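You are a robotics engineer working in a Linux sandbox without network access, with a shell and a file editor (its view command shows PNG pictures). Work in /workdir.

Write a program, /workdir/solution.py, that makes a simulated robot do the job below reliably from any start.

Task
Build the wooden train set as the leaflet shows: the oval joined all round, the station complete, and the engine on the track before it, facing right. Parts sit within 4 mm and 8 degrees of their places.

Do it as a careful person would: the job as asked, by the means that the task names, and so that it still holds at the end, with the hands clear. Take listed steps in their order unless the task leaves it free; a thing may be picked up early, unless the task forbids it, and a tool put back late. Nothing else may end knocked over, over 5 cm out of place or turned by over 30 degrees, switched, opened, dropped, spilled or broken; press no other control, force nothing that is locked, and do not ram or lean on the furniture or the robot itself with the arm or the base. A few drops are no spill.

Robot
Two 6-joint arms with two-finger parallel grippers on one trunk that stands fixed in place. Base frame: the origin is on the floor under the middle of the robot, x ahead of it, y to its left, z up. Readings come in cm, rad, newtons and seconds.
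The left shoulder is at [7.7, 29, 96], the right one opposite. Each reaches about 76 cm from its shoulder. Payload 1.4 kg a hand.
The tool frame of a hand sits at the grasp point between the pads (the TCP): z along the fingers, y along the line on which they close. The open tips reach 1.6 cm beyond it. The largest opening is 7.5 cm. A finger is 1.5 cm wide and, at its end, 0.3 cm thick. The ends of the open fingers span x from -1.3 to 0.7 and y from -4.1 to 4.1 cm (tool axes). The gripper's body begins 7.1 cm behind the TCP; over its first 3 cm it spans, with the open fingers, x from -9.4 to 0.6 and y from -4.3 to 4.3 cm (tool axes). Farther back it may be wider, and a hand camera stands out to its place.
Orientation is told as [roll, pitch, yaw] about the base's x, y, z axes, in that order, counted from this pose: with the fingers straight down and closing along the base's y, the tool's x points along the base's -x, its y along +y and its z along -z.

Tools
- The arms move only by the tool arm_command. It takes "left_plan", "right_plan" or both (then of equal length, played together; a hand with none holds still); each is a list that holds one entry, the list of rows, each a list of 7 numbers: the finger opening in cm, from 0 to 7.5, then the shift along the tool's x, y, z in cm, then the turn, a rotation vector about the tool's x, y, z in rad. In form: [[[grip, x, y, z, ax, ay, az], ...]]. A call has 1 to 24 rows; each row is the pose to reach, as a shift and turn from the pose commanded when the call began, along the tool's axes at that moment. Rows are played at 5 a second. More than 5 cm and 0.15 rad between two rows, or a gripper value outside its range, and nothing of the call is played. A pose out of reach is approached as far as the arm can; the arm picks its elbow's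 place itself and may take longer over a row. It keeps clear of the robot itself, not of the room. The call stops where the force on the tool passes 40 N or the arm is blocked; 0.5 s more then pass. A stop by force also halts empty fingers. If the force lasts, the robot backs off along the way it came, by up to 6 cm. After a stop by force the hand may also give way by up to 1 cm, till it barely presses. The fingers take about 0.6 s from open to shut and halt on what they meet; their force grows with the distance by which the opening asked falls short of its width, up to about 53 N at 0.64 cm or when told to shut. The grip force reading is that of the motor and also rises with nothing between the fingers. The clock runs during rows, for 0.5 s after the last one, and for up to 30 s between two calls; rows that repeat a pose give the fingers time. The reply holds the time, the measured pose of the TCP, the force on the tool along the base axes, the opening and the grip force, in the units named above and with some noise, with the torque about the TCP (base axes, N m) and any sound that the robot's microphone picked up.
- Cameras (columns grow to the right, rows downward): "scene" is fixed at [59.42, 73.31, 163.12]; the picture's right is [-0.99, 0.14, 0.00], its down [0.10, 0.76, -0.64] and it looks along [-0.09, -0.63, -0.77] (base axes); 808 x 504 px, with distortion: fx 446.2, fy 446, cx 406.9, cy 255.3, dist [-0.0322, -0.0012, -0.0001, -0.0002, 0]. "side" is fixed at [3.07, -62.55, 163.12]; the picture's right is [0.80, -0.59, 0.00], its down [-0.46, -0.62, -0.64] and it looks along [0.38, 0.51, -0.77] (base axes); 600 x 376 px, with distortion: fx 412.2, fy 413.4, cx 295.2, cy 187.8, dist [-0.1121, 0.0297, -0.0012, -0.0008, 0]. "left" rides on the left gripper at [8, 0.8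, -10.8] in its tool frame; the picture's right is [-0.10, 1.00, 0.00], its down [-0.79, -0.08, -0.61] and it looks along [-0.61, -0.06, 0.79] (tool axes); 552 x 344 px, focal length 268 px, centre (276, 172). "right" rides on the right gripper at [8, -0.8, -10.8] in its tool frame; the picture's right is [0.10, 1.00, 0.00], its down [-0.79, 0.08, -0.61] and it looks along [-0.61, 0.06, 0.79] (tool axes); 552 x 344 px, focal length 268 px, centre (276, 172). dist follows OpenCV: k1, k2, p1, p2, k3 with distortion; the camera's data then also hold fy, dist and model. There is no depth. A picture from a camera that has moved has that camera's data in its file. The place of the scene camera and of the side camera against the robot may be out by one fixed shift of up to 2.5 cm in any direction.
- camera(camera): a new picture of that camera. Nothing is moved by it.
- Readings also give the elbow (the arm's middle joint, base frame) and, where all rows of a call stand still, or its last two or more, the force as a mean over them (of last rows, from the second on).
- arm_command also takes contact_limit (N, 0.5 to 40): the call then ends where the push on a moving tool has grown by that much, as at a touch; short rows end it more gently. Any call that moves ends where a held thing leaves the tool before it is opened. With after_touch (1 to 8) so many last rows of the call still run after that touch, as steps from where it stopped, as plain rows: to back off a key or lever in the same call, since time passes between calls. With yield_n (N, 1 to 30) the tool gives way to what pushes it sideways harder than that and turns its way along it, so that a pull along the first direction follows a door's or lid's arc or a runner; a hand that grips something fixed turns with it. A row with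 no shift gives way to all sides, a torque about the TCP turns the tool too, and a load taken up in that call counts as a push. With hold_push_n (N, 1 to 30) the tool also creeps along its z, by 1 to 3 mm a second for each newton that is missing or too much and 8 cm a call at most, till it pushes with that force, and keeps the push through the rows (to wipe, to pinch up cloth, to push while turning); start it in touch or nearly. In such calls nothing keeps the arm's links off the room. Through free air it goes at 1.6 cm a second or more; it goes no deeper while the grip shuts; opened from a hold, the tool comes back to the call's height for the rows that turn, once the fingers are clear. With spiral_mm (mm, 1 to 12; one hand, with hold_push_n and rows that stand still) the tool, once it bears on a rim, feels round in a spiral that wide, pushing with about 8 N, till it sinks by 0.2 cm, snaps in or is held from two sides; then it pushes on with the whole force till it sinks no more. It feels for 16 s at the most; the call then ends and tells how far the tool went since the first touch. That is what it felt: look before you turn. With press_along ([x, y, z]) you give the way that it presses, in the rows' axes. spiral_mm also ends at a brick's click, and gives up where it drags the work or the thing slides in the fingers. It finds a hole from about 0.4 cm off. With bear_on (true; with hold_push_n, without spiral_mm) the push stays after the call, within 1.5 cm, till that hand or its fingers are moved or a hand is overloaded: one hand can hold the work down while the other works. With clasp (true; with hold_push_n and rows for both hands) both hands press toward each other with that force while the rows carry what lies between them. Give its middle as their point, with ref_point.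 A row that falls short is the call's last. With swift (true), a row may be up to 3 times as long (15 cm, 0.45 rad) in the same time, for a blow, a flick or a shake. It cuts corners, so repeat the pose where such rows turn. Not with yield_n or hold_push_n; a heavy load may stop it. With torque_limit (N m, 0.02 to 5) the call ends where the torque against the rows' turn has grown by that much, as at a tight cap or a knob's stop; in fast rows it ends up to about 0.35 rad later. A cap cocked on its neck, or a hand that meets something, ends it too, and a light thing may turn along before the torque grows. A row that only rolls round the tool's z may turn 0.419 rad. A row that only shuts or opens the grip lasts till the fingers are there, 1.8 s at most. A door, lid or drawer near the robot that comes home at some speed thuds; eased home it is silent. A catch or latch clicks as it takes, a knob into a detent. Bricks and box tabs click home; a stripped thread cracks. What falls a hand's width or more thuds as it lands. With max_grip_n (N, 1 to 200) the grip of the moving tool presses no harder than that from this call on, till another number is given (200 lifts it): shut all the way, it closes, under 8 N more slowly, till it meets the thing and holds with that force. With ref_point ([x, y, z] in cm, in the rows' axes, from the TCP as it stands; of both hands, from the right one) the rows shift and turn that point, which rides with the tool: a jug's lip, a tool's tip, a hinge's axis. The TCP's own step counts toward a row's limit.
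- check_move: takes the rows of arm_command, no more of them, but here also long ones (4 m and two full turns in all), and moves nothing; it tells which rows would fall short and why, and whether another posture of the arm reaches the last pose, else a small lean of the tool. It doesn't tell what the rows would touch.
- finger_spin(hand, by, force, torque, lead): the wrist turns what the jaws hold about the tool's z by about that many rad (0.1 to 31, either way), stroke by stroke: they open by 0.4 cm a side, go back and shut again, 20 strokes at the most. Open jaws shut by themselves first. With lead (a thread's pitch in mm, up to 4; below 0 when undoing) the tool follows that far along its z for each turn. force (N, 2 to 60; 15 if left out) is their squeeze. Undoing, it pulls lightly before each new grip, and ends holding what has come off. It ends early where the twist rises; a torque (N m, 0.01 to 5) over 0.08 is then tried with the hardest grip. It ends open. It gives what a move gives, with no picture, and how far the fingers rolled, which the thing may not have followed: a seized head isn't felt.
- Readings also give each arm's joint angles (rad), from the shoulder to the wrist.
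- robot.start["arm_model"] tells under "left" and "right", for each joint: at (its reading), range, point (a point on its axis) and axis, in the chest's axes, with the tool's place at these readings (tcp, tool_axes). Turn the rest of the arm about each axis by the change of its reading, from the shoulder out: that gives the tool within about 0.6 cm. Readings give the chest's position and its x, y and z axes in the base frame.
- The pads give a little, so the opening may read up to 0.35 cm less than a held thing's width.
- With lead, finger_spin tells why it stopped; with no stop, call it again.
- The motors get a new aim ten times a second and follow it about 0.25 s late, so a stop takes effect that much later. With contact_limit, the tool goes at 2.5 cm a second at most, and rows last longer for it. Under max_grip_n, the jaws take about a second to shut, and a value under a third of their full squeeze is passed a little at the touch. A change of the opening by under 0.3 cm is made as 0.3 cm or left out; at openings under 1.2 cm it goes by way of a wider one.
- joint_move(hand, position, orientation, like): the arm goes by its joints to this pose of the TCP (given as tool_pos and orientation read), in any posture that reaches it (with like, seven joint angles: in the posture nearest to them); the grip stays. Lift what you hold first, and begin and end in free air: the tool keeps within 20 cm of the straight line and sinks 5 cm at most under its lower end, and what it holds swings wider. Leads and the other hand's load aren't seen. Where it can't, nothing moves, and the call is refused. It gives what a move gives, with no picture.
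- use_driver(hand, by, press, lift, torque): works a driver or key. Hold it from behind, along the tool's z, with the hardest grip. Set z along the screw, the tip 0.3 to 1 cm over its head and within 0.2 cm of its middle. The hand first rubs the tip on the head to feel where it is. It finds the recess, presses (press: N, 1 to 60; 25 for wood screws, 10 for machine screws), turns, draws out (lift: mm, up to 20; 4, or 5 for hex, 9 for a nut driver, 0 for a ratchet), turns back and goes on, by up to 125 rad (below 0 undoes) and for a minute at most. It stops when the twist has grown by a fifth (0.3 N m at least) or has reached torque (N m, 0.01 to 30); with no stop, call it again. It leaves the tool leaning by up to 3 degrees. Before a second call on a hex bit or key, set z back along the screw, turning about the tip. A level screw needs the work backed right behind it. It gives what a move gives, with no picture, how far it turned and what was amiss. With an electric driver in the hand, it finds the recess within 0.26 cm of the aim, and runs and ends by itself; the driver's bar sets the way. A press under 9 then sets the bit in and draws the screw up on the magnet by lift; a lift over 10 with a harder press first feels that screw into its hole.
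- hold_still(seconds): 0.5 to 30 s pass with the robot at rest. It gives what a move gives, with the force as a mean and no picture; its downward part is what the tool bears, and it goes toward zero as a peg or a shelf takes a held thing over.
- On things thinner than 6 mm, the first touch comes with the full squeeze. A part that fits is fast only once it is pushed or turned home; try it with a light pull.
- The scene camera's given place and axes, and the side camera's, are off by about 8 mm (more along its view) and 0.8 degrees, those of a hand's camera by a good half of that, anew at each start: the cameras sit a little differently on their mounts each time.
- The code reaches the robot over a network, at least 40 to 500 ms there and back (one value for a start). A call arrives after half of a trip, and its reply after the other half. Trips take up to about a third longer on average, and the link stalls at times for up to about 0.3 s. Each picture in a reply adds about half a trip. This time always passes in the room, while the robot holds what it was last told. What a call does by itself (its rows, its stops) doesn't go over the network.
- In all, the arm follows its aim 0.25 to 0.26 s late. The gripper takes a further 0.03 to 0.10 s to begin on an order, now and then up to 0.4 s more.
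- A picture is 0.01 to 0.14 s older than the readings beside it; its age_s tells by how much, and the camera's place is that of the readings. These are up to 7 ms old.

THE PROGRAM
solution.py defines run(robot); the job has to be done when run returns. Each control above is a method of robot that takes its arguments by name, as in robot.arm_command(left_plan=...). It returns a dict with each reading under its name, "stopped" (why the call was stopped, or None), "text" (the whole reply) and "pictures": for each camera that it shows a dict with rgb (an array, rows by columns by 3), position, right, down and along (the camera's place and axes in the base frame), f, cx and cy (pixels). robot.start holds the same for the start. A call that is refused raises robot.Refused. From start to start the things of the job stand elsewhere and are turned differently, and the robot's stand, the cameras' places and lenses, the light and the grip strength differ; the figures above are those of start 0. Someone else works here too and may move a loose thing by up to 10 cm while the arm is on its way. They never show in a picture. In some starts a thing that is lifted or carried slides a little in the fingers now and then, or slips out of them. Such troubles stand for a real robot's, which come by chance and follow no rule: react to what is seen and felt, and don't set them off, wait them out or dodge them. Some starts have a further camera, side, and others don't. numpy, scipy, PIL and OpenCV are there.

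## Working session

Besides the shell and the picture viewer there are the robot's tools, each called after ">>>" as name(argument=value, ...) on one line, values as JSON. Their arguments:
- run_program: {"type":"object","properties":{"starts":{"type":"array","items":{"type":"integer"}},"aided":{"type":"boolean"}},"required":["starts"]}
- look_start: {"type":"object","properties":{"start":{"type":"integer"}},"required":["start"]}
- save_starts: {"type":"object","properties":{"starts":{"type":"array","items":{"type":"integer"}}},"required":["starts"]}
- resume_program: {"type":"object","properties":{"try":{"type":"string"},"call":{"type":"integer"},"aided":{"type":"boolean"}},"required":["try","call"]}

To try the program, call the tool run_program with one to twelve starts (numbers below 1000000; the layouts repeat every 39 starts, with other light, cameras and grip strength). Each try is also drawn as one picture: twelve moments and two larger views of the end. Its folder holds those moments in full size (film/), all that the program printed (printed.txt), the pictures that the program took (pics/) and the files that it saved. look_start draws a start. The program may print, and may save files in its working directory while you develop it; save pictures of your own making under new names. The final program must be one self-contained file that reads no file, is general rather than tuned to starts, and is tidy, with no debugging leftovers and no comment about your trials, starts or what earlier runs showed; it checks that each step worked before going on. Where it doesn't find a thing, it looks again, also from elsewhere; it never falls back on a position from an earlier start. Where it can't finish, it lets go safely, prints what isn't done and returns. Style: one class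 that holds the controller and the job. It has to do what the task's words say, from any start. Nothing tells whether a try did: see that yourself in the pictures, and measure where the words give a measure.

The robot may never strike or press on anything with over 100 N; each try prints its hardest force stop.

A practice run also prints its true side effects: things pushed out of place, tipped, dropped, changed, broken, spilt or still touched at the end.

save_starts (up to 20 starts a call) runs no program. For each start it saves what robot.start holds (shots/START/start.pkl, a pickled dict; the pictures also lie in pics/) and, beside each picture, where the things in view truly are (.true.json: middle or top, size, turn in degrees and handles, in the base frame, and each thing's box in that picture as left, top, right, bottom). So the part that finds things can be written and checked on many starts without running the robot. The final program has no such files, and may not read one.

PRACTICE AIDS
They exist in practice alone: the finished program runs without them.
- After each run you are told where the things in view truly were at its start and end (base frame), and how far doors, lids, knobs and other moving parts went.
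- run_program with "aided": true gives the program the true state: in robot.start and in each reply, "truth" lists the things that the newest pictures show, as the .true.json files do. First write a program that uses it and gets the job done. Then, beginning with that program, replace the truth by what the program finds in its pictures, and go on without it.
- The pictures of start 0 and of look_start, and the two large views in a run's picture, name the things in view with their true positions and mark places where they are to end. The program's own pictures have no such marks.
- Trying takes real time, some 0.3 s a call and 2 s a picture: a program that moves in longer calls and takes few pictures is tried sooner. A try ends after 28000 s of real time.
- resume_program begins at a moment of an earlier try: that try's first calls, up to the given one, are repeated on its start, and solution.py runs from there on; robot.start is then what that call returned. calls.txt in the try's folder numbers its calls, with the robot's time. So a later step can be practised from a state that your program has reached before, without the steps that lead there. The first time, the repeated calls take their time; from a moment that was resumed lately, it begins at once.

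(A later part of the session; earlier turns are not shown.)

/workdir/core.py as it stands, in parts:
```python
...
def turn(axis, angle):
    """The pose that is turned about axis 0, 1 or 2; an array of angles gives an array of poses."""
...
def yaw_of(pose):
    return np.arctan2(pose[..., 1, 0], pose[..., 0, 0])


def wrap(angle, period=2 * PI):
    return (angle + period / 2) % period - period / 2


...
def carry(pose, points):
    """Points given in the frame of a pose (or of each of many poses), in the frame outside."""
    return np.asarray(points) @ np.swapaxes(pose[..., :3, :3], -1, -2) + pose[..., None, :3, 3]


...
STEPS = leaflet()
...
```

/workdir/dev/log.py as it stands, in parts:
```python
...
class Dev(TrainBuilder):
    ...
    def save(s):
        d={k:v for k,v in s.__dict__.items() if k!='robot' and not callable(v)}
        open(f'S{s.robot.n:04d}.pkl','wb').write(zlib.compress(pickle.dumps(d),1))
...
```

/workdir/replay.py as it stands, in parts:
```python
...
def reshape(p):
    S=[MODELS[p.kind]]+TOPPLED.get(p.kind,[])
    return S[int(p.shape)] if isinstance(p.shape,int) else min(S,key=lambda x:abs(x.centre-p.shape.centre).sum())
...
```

```bash
cd /workdir && md5sum solution.py final_v1.py && cat > meas.py <<'EOF'
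# order: station x y yaw; 9 track pieces x y yaw; engine x y yaw; 2 posts x y; signal x y yaw; 2 trees x y
import sys,numpy as np
from core import *
from scipy.optimize import linear_sum_assignment as lsa
def mid(step):
    return carry(step.pose,[step.shape.centre])[0,:2] if step.track or step.kind=='station' else step.pose[:2,3]
for line in open(sys.argv[1]):
    n,*v=line.split();v=np.array(v,float);assert len(v)==44,(n,len(v))
    st,tr,en,po,si,te=v[:3],v[3:30].reshape(9,3),v[30:33],v[33:37].reshape(2,2),v[37:40],v[40:44].reshape(2,2)
    best=None
    for yaw in np.radians(st[2]+np.linspace(-.5,.5,11)):   # the station's turn is told in whole degrees
        R=turn(2,yaw)[:2,:2];at=lambda s:st[:2]+R@(mid(s)-mid(STEPS[0]))
        def match(P,steps):
            D=np.linalg.norm(P[:,None,:2]-np.array([at(s) for s in steps]),axis=2);i,j=lsa(D);return D[i,j],j
        d=np.r_[match(po,STEPS[14:16])[0],match(te,STEPS[12:14])[0],match(si[None],STEPS[11:12])[0]]
        if best is None or (d**2).sum()<best[0]:
            t,j=match(tr,STEPS[1:10]);a=[abs(np.degrees(wrap(np.radians(y)-yaw-yaw_of(STEPS[1+k].pose)))) for y,k in zip(tr[:,2],j)]
            best=((d**2).sum(),t.max(),max(a),match(en[None],STEPS[10:11])[0][0],abs(en[2]-np.degrees(yaw)),d.max(),abs(si[2]-np.degrees(yaw)))
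    print(n,'track %.1f mm %.1f deg | engine %.1f mm %.1f deg | dowels %.1f mm, signal %.1f deg'%(best[1]*10,best[2],best[3]*10,best[4],best[5]*10,best[6]))
EOF
cat > m044.txt <<'EOF'
195 35.0 5.9 -91 31.3 16.5 -114 44.4 -10.3 21 36.8 -10.5 -23 31.2 -5.5 -68 50.4 6.6 90 36.4 22.0 -158 49.2 17.2 112 43.8 22.3 156 49.4 -4.8 67 30.2 6.0 -90 36.3 2.8 36.3 8.8 34.2 -1.6 -90 40.2 -1.7 40.3 13.4
196 34.9 5.9 -88 49.6 -4.2 68 30.7 16.3 -112 37.2 -10.5 -21 44.6 -9.9 24 50.2 7.2 92 35.7 22.0 -156 43.1 22.5 159 31.6 -5.6 -66 48.6 17.7 114 30.0 5.8 -89 36.1 3.0 35.9 9.0 34.2 -1.6 -88 39.8 13.6 40.2 -1.4
197 32.7 -4.0 -90 47.3 -14.4 68 42.4 -20.1 23 34.8 -20.5 -22 29.2 -15.5 -67 47.9 -3.0 91 28.7 6.5 -112 46.6 7.5 113 33.7 12.1 -157 41.2 12.4 158 27.9 -4.1 -89 33.9 -1.0 33.9 -7.1 32.0 -11.5 -90 37.8 3.6 37.9 -11.5
198 31.9 -4.3 -88 41.9 -20.2 24 28.7 -15.8 -65 46.7 -14.4 69 34.4 -20.8 -22 47.2 -3.0 92 39.9 12.3 159 45.6 7.5 114 32.5 11.8 -156 27.6 6.1 -111 27.1 -4.6 -88 33.0 -1.3 33.2 -7.3 31.4 -11.8 -88 36.9 3.3 37.3 -11.6
199 30.6 5.9 -91 32.3 -10.6 -22 39.8 -10.3 22 45.0 -4.8 67 26.9 -5.4 -68 46.0 6.6 89 26.7 16.4 -112 39.5 22.2 157 44.8 17.1 112 31.8 21.9 -159 25.8 5.9 -92 31.7 2.9 31.8 8.9 29.7 -1.5 -90 35.8 13.4 35.7 -1.7
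200 30.8 4.4 -89 40.4 -11.6 24 33.0 -12.1 -22 45.3 -6.0 68 26.7 14.8 -111 46.1 5.4 91 31.6 20.5 -157 27.3 -7.2 -67 44.6 15.9 113 39.2 20.9 158 26.0 4.4 -89 32.0 1.4 31.9 7.4 30.1 -3.2 -89 35.8 12.0 36.0 -3.1
201 39.6 -5.7 -89 49.3 -21.6 23 54.2 -16.1 69 36.1 -17.2 -66 41.7 -22.1 -21 54.9 -4.6 91 35.5 4.7 -112 40.5 10.4 -156 53.5 5.9 114 48.0 10.8 158 34.8 -5.8 -90 40.8 -8.7 40.8 -2.7 38.9 -13.2 -89 44.7 1.9 44.8 -13.1
202 32.7 4.6 -90 33.8 20.7 -158 34.5 -11.9 -23 29.0 -6.8 -67 42.1 -11.5 23 48.0 5.3 90 28.8 15.2 -112 41.3 21.0 158 47.0 -6.1 67 46.8 15.9 112 27.9 4.7 -90 33.8 7.6 33.8 1.5 31.8 -2.9 -90 37.8 -2.9 37.8 12.0
203 30.8 2.2 -90 40.3 -13.7 23 27.3 -9.2 -67 32.9 -14.2 -22 44.7 13.7 114 46.0 3.3 91 26.7 12.7 -112 39.2 18.7 158 45.4 -8.2 69 31.8 18.3 -157 26.0 2.2 -89 32.0 5.2 31.9 -0.8 30.0 -5.4 -89 35.8 9.8 36.0 -5.3
204 32.4 6.2 -90 41.9 -9.9 23 47.0 -4.3 69 34.5 -10.2 -22 29.0 -5.1 -67 47.7 7.2 90 33.5 22.3 -158 41.0 22.7 158 28.5 16.8 -112 46.5 17.6 113 27.6 6.2 -91 33.6 9.3 33.6 3.2 31.6 -1.3 -89 37.7 -1.2 37.6 13.8
205 32.3 -5.8 -89 28.2 4.7 -112 41.9 -21.8 23 34.4 -22.2 -22 28.8 -17.2 -67 47.7 -4.7 91 40.7 10.7 158 46.3 5.8 113 47.0 -16.1 69 33.3 10.3 -157 27.6 -5.8 -89 33.5 -8.8 33.5 -2.8 31.6 -13.3 -89 37.5 1.8 37.5 -13.3
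206 30.2 4.0 -88 26.0 14.4 -111 40.0 -11.8 24 27.0 -7.5 -66 32.6 -12.3 -21 45.5 5.3 91 30.9 20.1 -156 44.8 -6.1 69 38.3 20.7 159 44.0 15.7 114 25.3 3.8 -88 31.5 1.1 31.3 7.0 29.6 -3.5 -89 35.1 11.7 35.5 -3.4
EOF
python3 meas.py m044.txt; ls runs/044_start195 runs/044_start195/film; ls runs/044_start195/pics | tail -6
```

```text
e7a8144b95de57a5f534df990bc12142  solution.py
e7a8144b95de57a5f534df990bc12142  final_v1.py
195 track 1.6 mm 1.0 deg | engine 0.6 mm 0.5 deg | dowels 1.5 mm, signal 0.5 deg
196 track 1.4 mm 1.1 deg | engine 1.1 mm 0.6 deg | dowels 1.3 mm, signal 0.4 deg
197 track 2.2 mm 0.6 deg | engine 0.7 mm 0.6 deg | dowels 1.1 mm, signal 0.4 deg
198 track 1.8 mm 1.2 deg | engine 1.6 mm 0.3 deg | dowels 0.8 mm, signal 0.3 deg
199 track 1.5 mm 1.1 deg | engine 0.5 mm 1.4 deg | dowels 1.0 mm, signal 0.6 deg
200 track 2.0 mm 0.8 deg | engine 0.6 mm 0.3 deg | dowels 1.1 mm, signal 0.3 deg
201 track 1.5 mm 0.9 deg | engine 0.5 mm 0.6 deg | dowels 0.9 mm, signal 0.4 deg
202 track 1.1 mm 0.8 deg | engine 0.7 mm 0.3 deg | dowels 1.6 mm, signal 0.3 deg
203 track 1.8 mm 1.1 deg | engine 0.3 mm 0.6 deg | dowels 1.6 mm, signal 0.6 deg
204 track 1.4 mm 1.1 deg | engine 0.3 mm 1.4 deg | dowels 0.9 mm, signal 0.6 deg
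205 track 2.1 mm 1.0 deg | engine 1.1 mm 0.5 deg | dowels 0.9 mm, signal 0.5 deg
206 track 1.3 mm 0.6 deg | engine 1.2 mm 0.4 deg | dowels 1.2 mm, signal 0.6 deg
runs/044_start195:
calls.txt
film
film.png
pics
printed.txt
solution.py

runs/044_start195/film:
00_0s.png
01_35s.png
02_63s.png
03_100s.png
04_146s.png
05_188s.png
06_260s.png
07_324s.png
08_451s.png
09_622s.png
10_689s.png
11_793s.png
665_left.json
665_left.png
668_right.json
668_right.png
670_right.json
670_right.png
```

```bash
cd /workdir; md5sum solution.py final_v1.py; ls runs | grep 044; ls runs/044_start195 runs/044_start195/film; ls runs/044_start195/pics | tail -5
```

```text
e7a8144b95de57a5f534df990bc12142  solution.py
e7a8144b95de57a5f534df990bc12142  final_v1.py
044_start195
044_start196
044_start197
044_start198
044_start199
044_start200
044_start201
044_start202
044_start203
044_start204
044_start205
044_start206
runs/044_start195:
calls.txt
film
film.png
pics
printed.txt
solution.py

runs/044_start195/film:
00_0s.png
01_35s.png
02_63s.png
03_100s.png
04_146s.png
05_188s.png
06_260s.png
07_324s.png
08_451s.png
09_622s.png
10_689s.png
11_793s.png
665_left.png
668_right.json
668_right.png
670_right.json
670_right.png
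```

```bash
cd /workdir; python3 -c "
from PIL import Image
import glob
for s in (195,):
    f=sorted(glob.glob(f'runs/044_start{s}/film/*.png'))[-1]
    print(Image.open(f).size, Image.open(f'runs/044_start{s}/film.png').size)
"; ls runs/044_start195/pics | tail -12; cat runs/044_start195/printed.txt
```

```text
(640, 400) (1280, 1000)
658_left.json
658_left.png
660_left.json
660_left.png
663_left.json
663_left.png
665_left.json
665_left.png
668_right.json
668_right.png
670_right.json
670_right.png
Setback: the left arm was stopped: stopped in row 9 (left hand): the held thing left the tool; the commanded pose is now the measured one
The train set is built.
```

View /workdir/runs/044_start195/film.png

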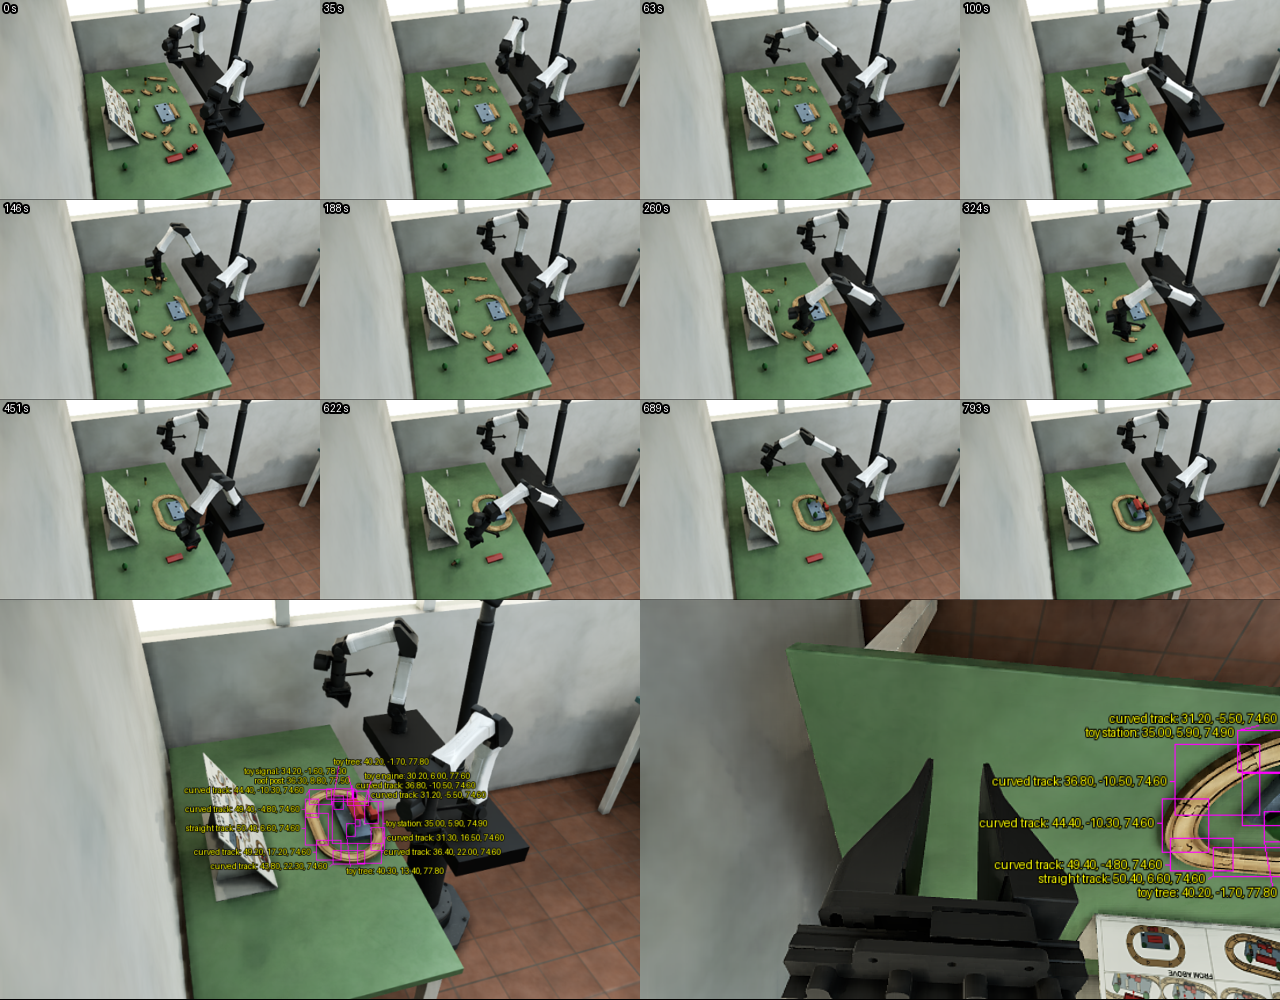

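```bash
cd /workdir; cat > mont.py <<'E'
import sys,glob
from PIL import Image, ImageDraw
batch=sys.argv[1]; starts=[int(s) for s in sys.argv[2].split(',')]; out=sys.argv[3]
idx=[int(i) for i in (sys.argv[4].split(',') if len(sys.argv)>4 else ['-3','-1'])]
W,H=552,344
cols=len(idx)*(2 if len(idx)==1 else 1)
cols=3 if len(idx) in(1,3) else 2
ims=[]
for s in starts:
    fs=sorted(glob.glob(f'runs/{batch}_start{s}/pics/*.png'),key=lambda f:int(f.split('/')[-1].split('_')[0]))
    for i in idx:
        im=Image.open(fs[i]).convert('RGB').rotate(180)
        ImageDraw.Draw(im).text((4,4),f'{s} {fs[i].split("/")[-1]}',fill=(255,255,0))
        ims.append(im)
rows=(len(ims)+cols-1)//cols
M=Image.new('RGB',(W*cols,H*rows))
for k,im in enumerate(ims): M.paste(im.resize((W,H)),((k%cols)*W,(k//cols)*H))
M.save(out)
E
python3 mont.py 044 195,196,197,198 m_a.png -3,-2,-1; python3 mont.py 044 199,200,201,202 m_b.png -3,-2,-1; python3 mont.py 044 203,204,205,206 m_c.png -3,-2,-1
```

```text
(no output)
```

View /workdir/m_a.png

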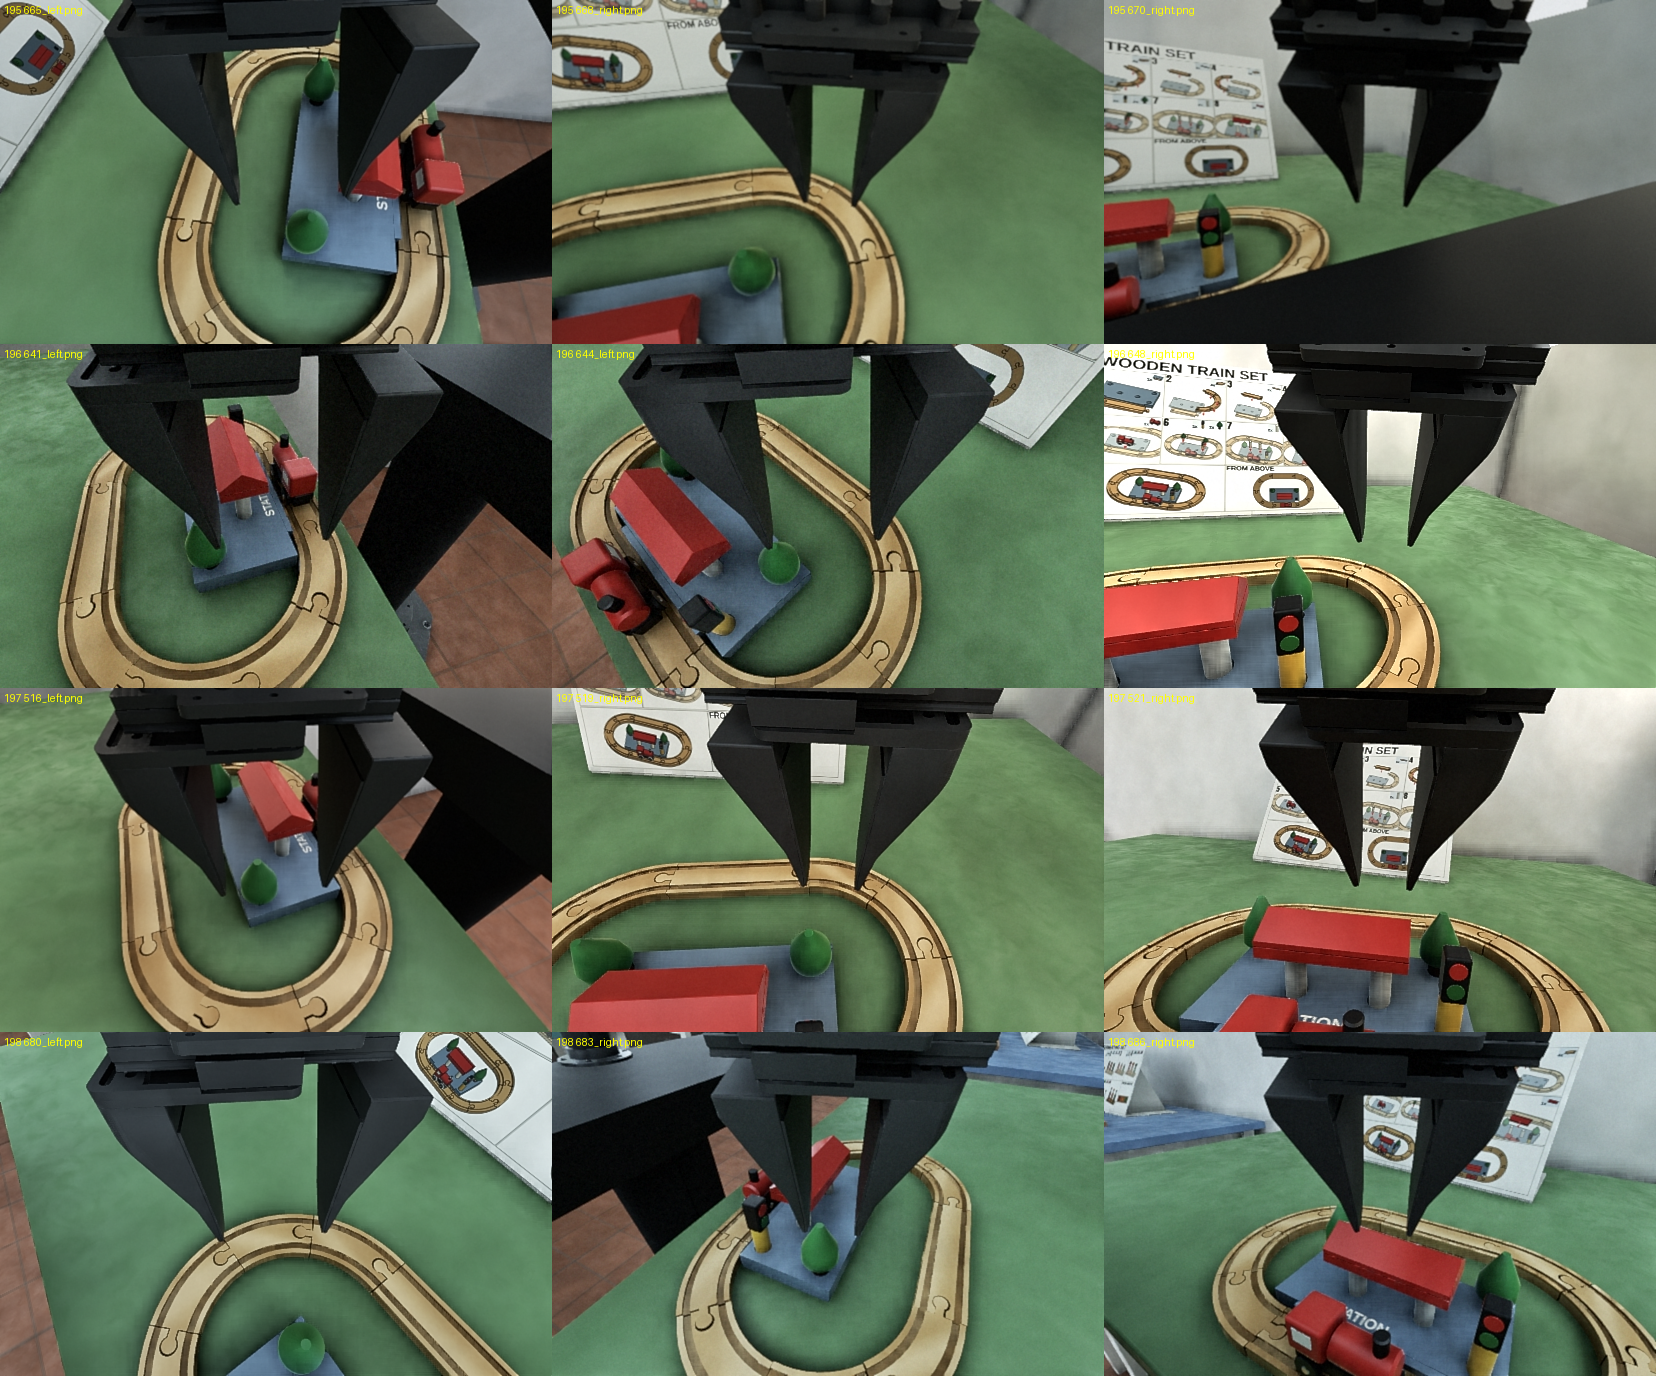

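View /workdir/m_b.png

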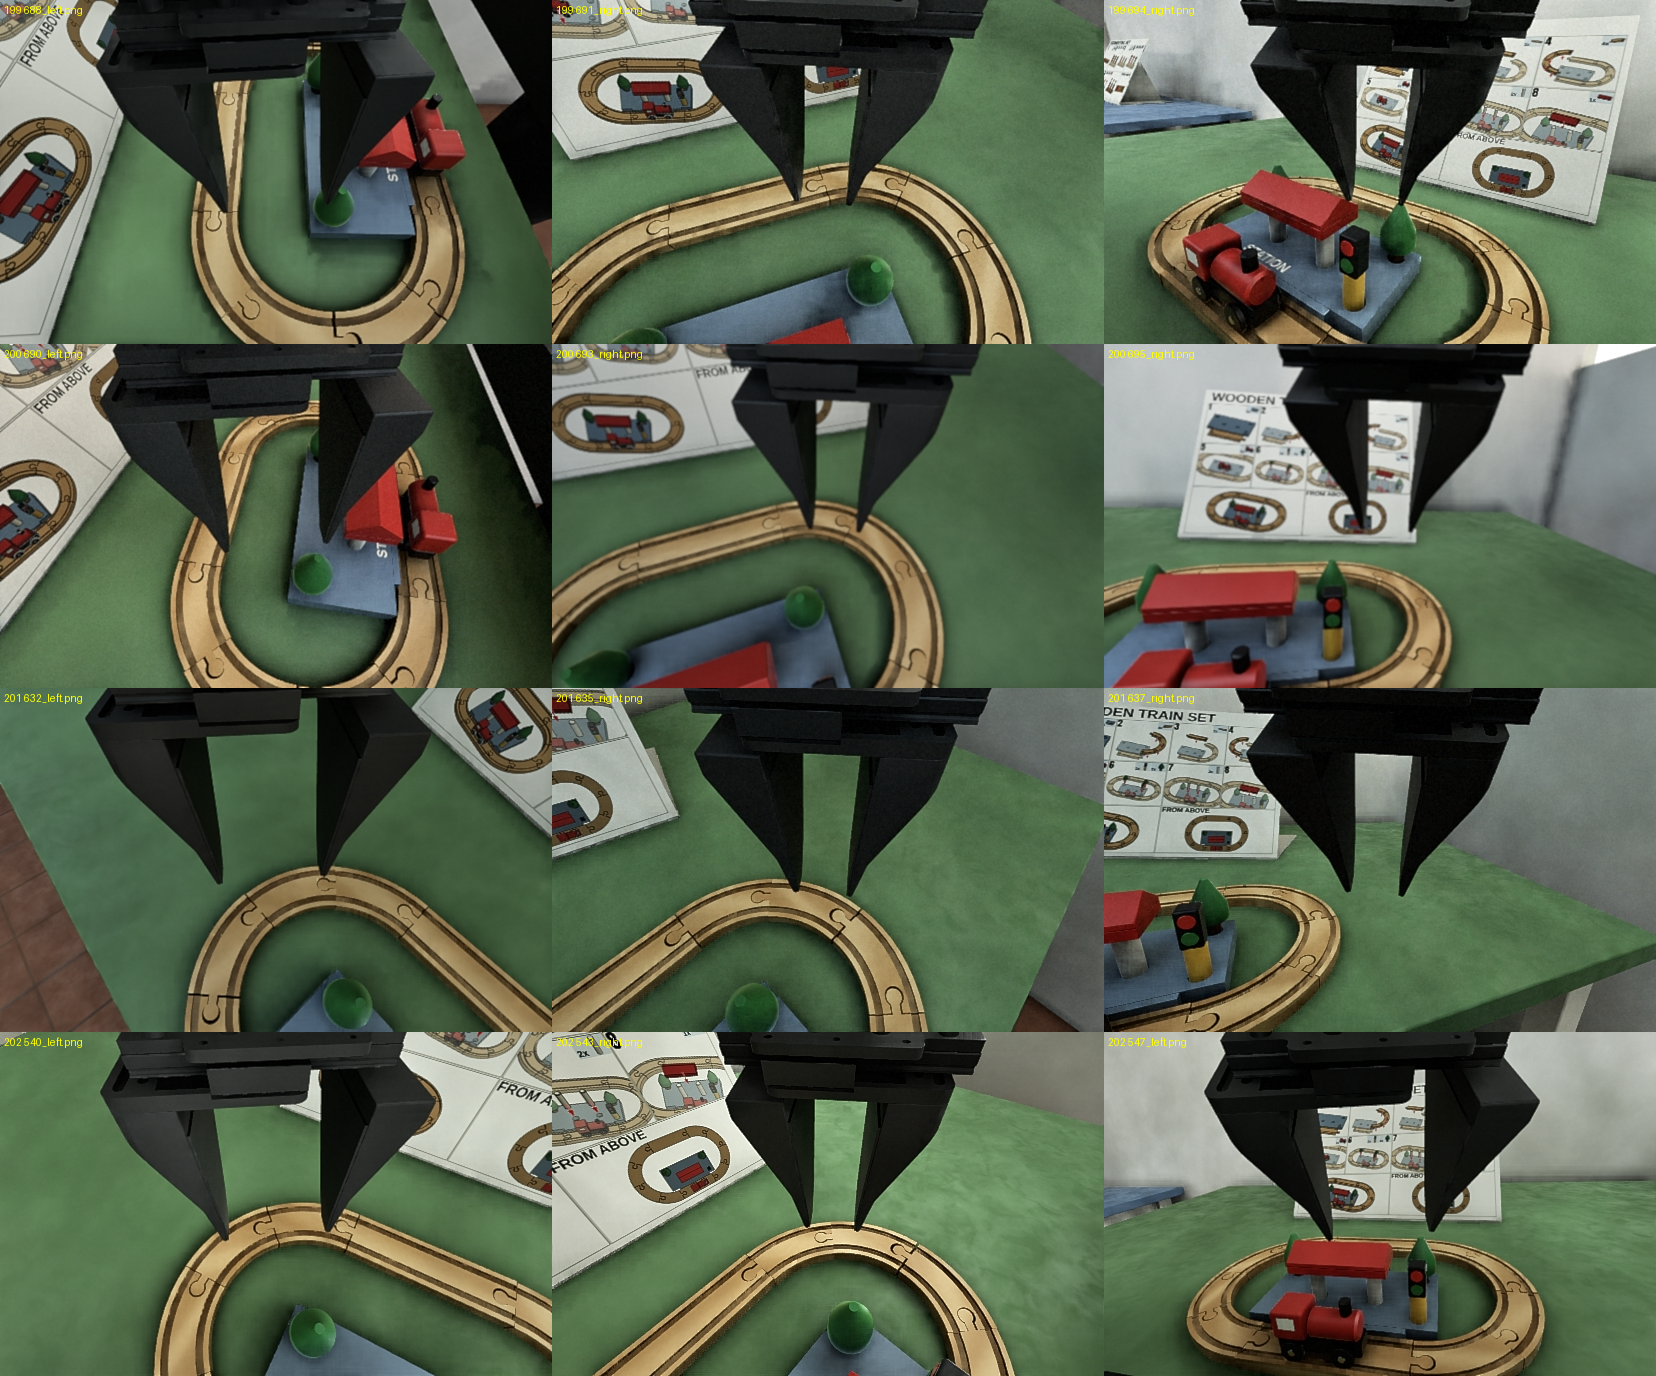

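View /workdir/m_c.png

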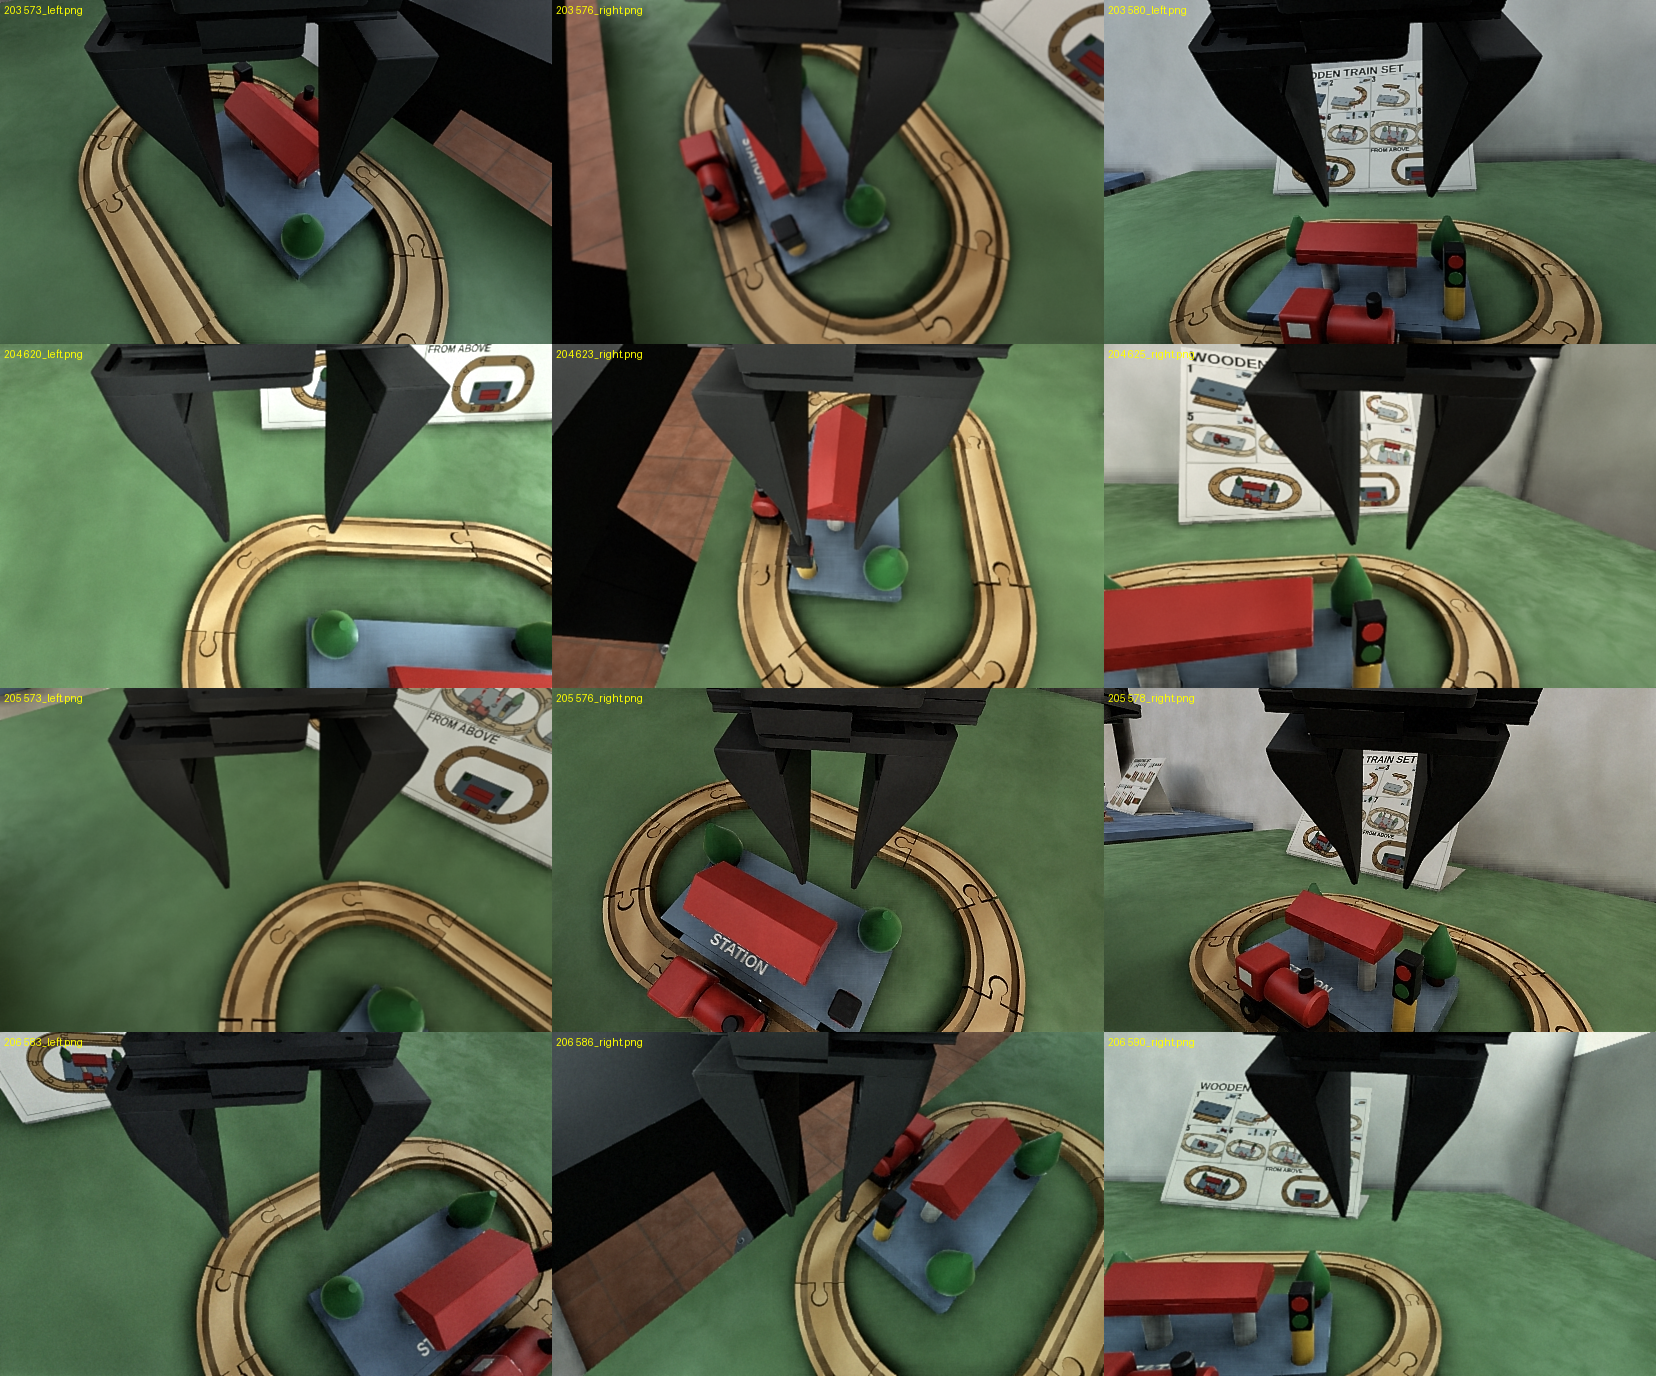

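```bash
cd /workdir; for s in 195 196 197 198 199 200 201 202 203 204 205 206; do echo "== $s"; cat runs/044_start$s/printed.txt | cut -c1-170; done; python3 mont.py 044 201,195 m_d.png -6,-5,-4; grep -n "left the tool" runs/044_start*/calls.txt | cut -c1-200
```

```text
== 195
Setback: the left arm was stopped: stopped in row 9 (left hand): the held thing left the tool; the commanded pose is now the measured one
The train set is built.
== 196
Setback: the roof is not where it was expected
The train set is built.
== 197
Setback: the curve is not where it was expected
The train set is built.
== 198
Setback: the right arm was stopped: stopped in row 3 (right hand): the held thing left the tool; the commanded pose is now the measured one
Setback: the left arm was stopped: stopped in row 6 (left hand): the held thing left the tool; the commanded pose is now the measured one
The train set is built.
== 199
Setback: the fingers did not close on the station as they should
Setback: the left arm was stopped: stopped in row 5 (left hand): the held thing left the tool; the commanded pose is now the measured one
Setback: the fingers do not get round the tree
The train set is built.
== 200
Setback: the fingers did not close on the signal as they should
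Setback: the signal is not where it was expected
The train set is built.
== 201
The train set is built.
== 202
Setback: the fingers did not close on the station as they should
The train set is built.
== 203
Setback: the curve is not where it was expected
The train set is built.
== 204
Setback: the left arm was stopped: stopped in row 1 (left hand): the held thing left the tool; the commanded pose is now the measured one
The train set is built.
== 205
The train set is built.
== 206
Setback: the curve is not where it was expected
The train set is built.
```

View /workdir/m_d.png

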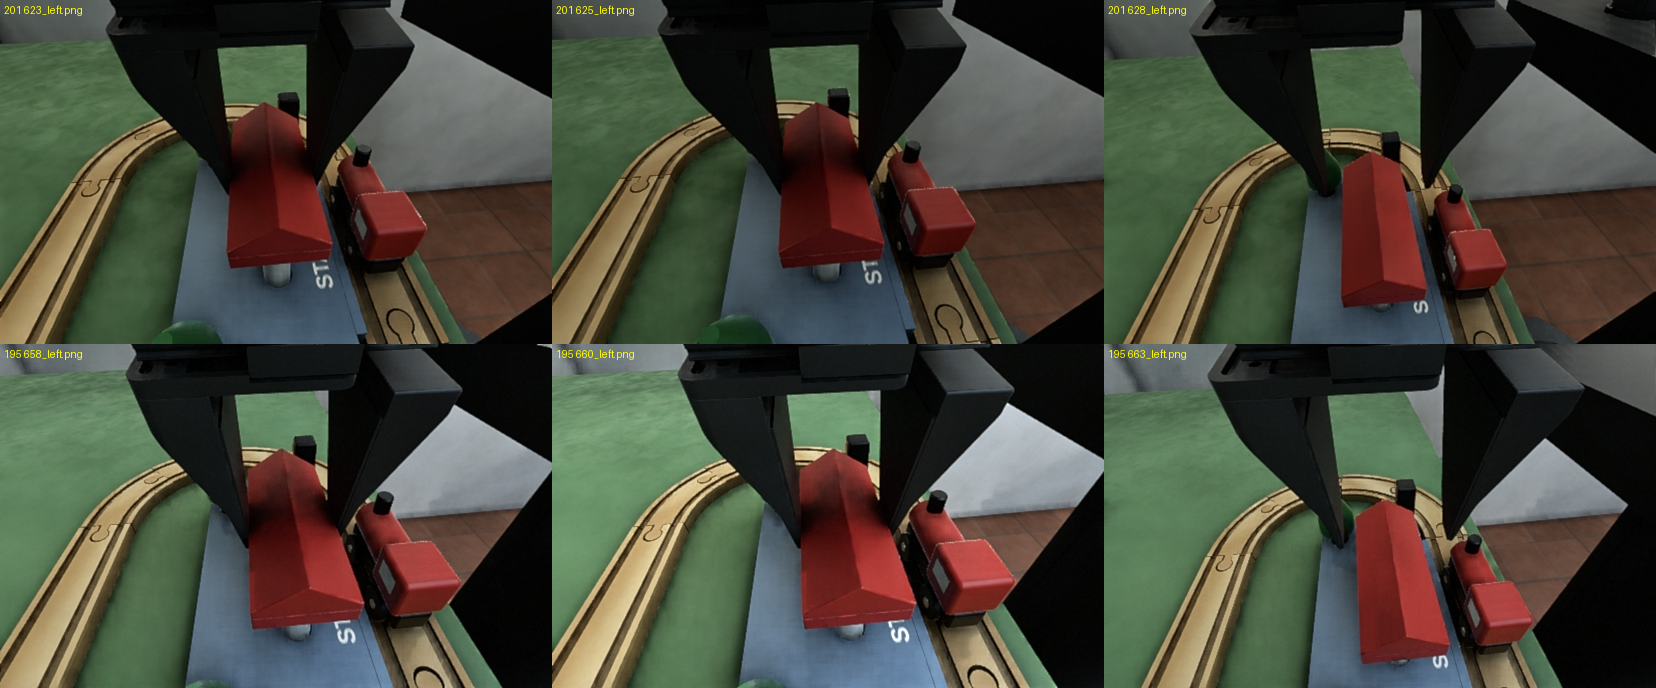

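```bash
cd /workdir; head -5 runs/044_start200/calls.txt | cut -c1-250; python3 - <<'E'
import glob
from PIL import Image, ImageDraw
for s,lo,hi in ((200,340,560),(199,380,600)):
    fs=sorted(glob.glob(f'runs/044_start{s}/pics/*.png'),key=lambda f:int(f.split('/')[-1].split('_')[0]))
    fs=[f for f in fs if lo<=int(f.split('/')[-1].split('_')[0])<=hi and ('left' in f or 'right' in f)]
    print(s,len(fs))
    W,H=207,129;cols=8
    rows=(len(fs)+cols-1)//cols
    M=Image.new('RGB',(W*cols,H*rows))
    for k,f in enumerate(fs):
        im=Image.open(f).convert('RGB').rotate(180).resize((W,H))
        ImageDraw.Draw(im).text((2,2),f.split('/')[-1][:-4],fill=(255,255,0))
        M.paste(im,((k%cols)*W,(k//cols)*H))
    M.save(f'm_{s}.png')
E
```

```text
1 1.4 s joint_move
2 2.5 s joint_move
3 3.9 s arm_command
4 6.3 s arm_command
5 6.4 s camera
200 72
199 70
```

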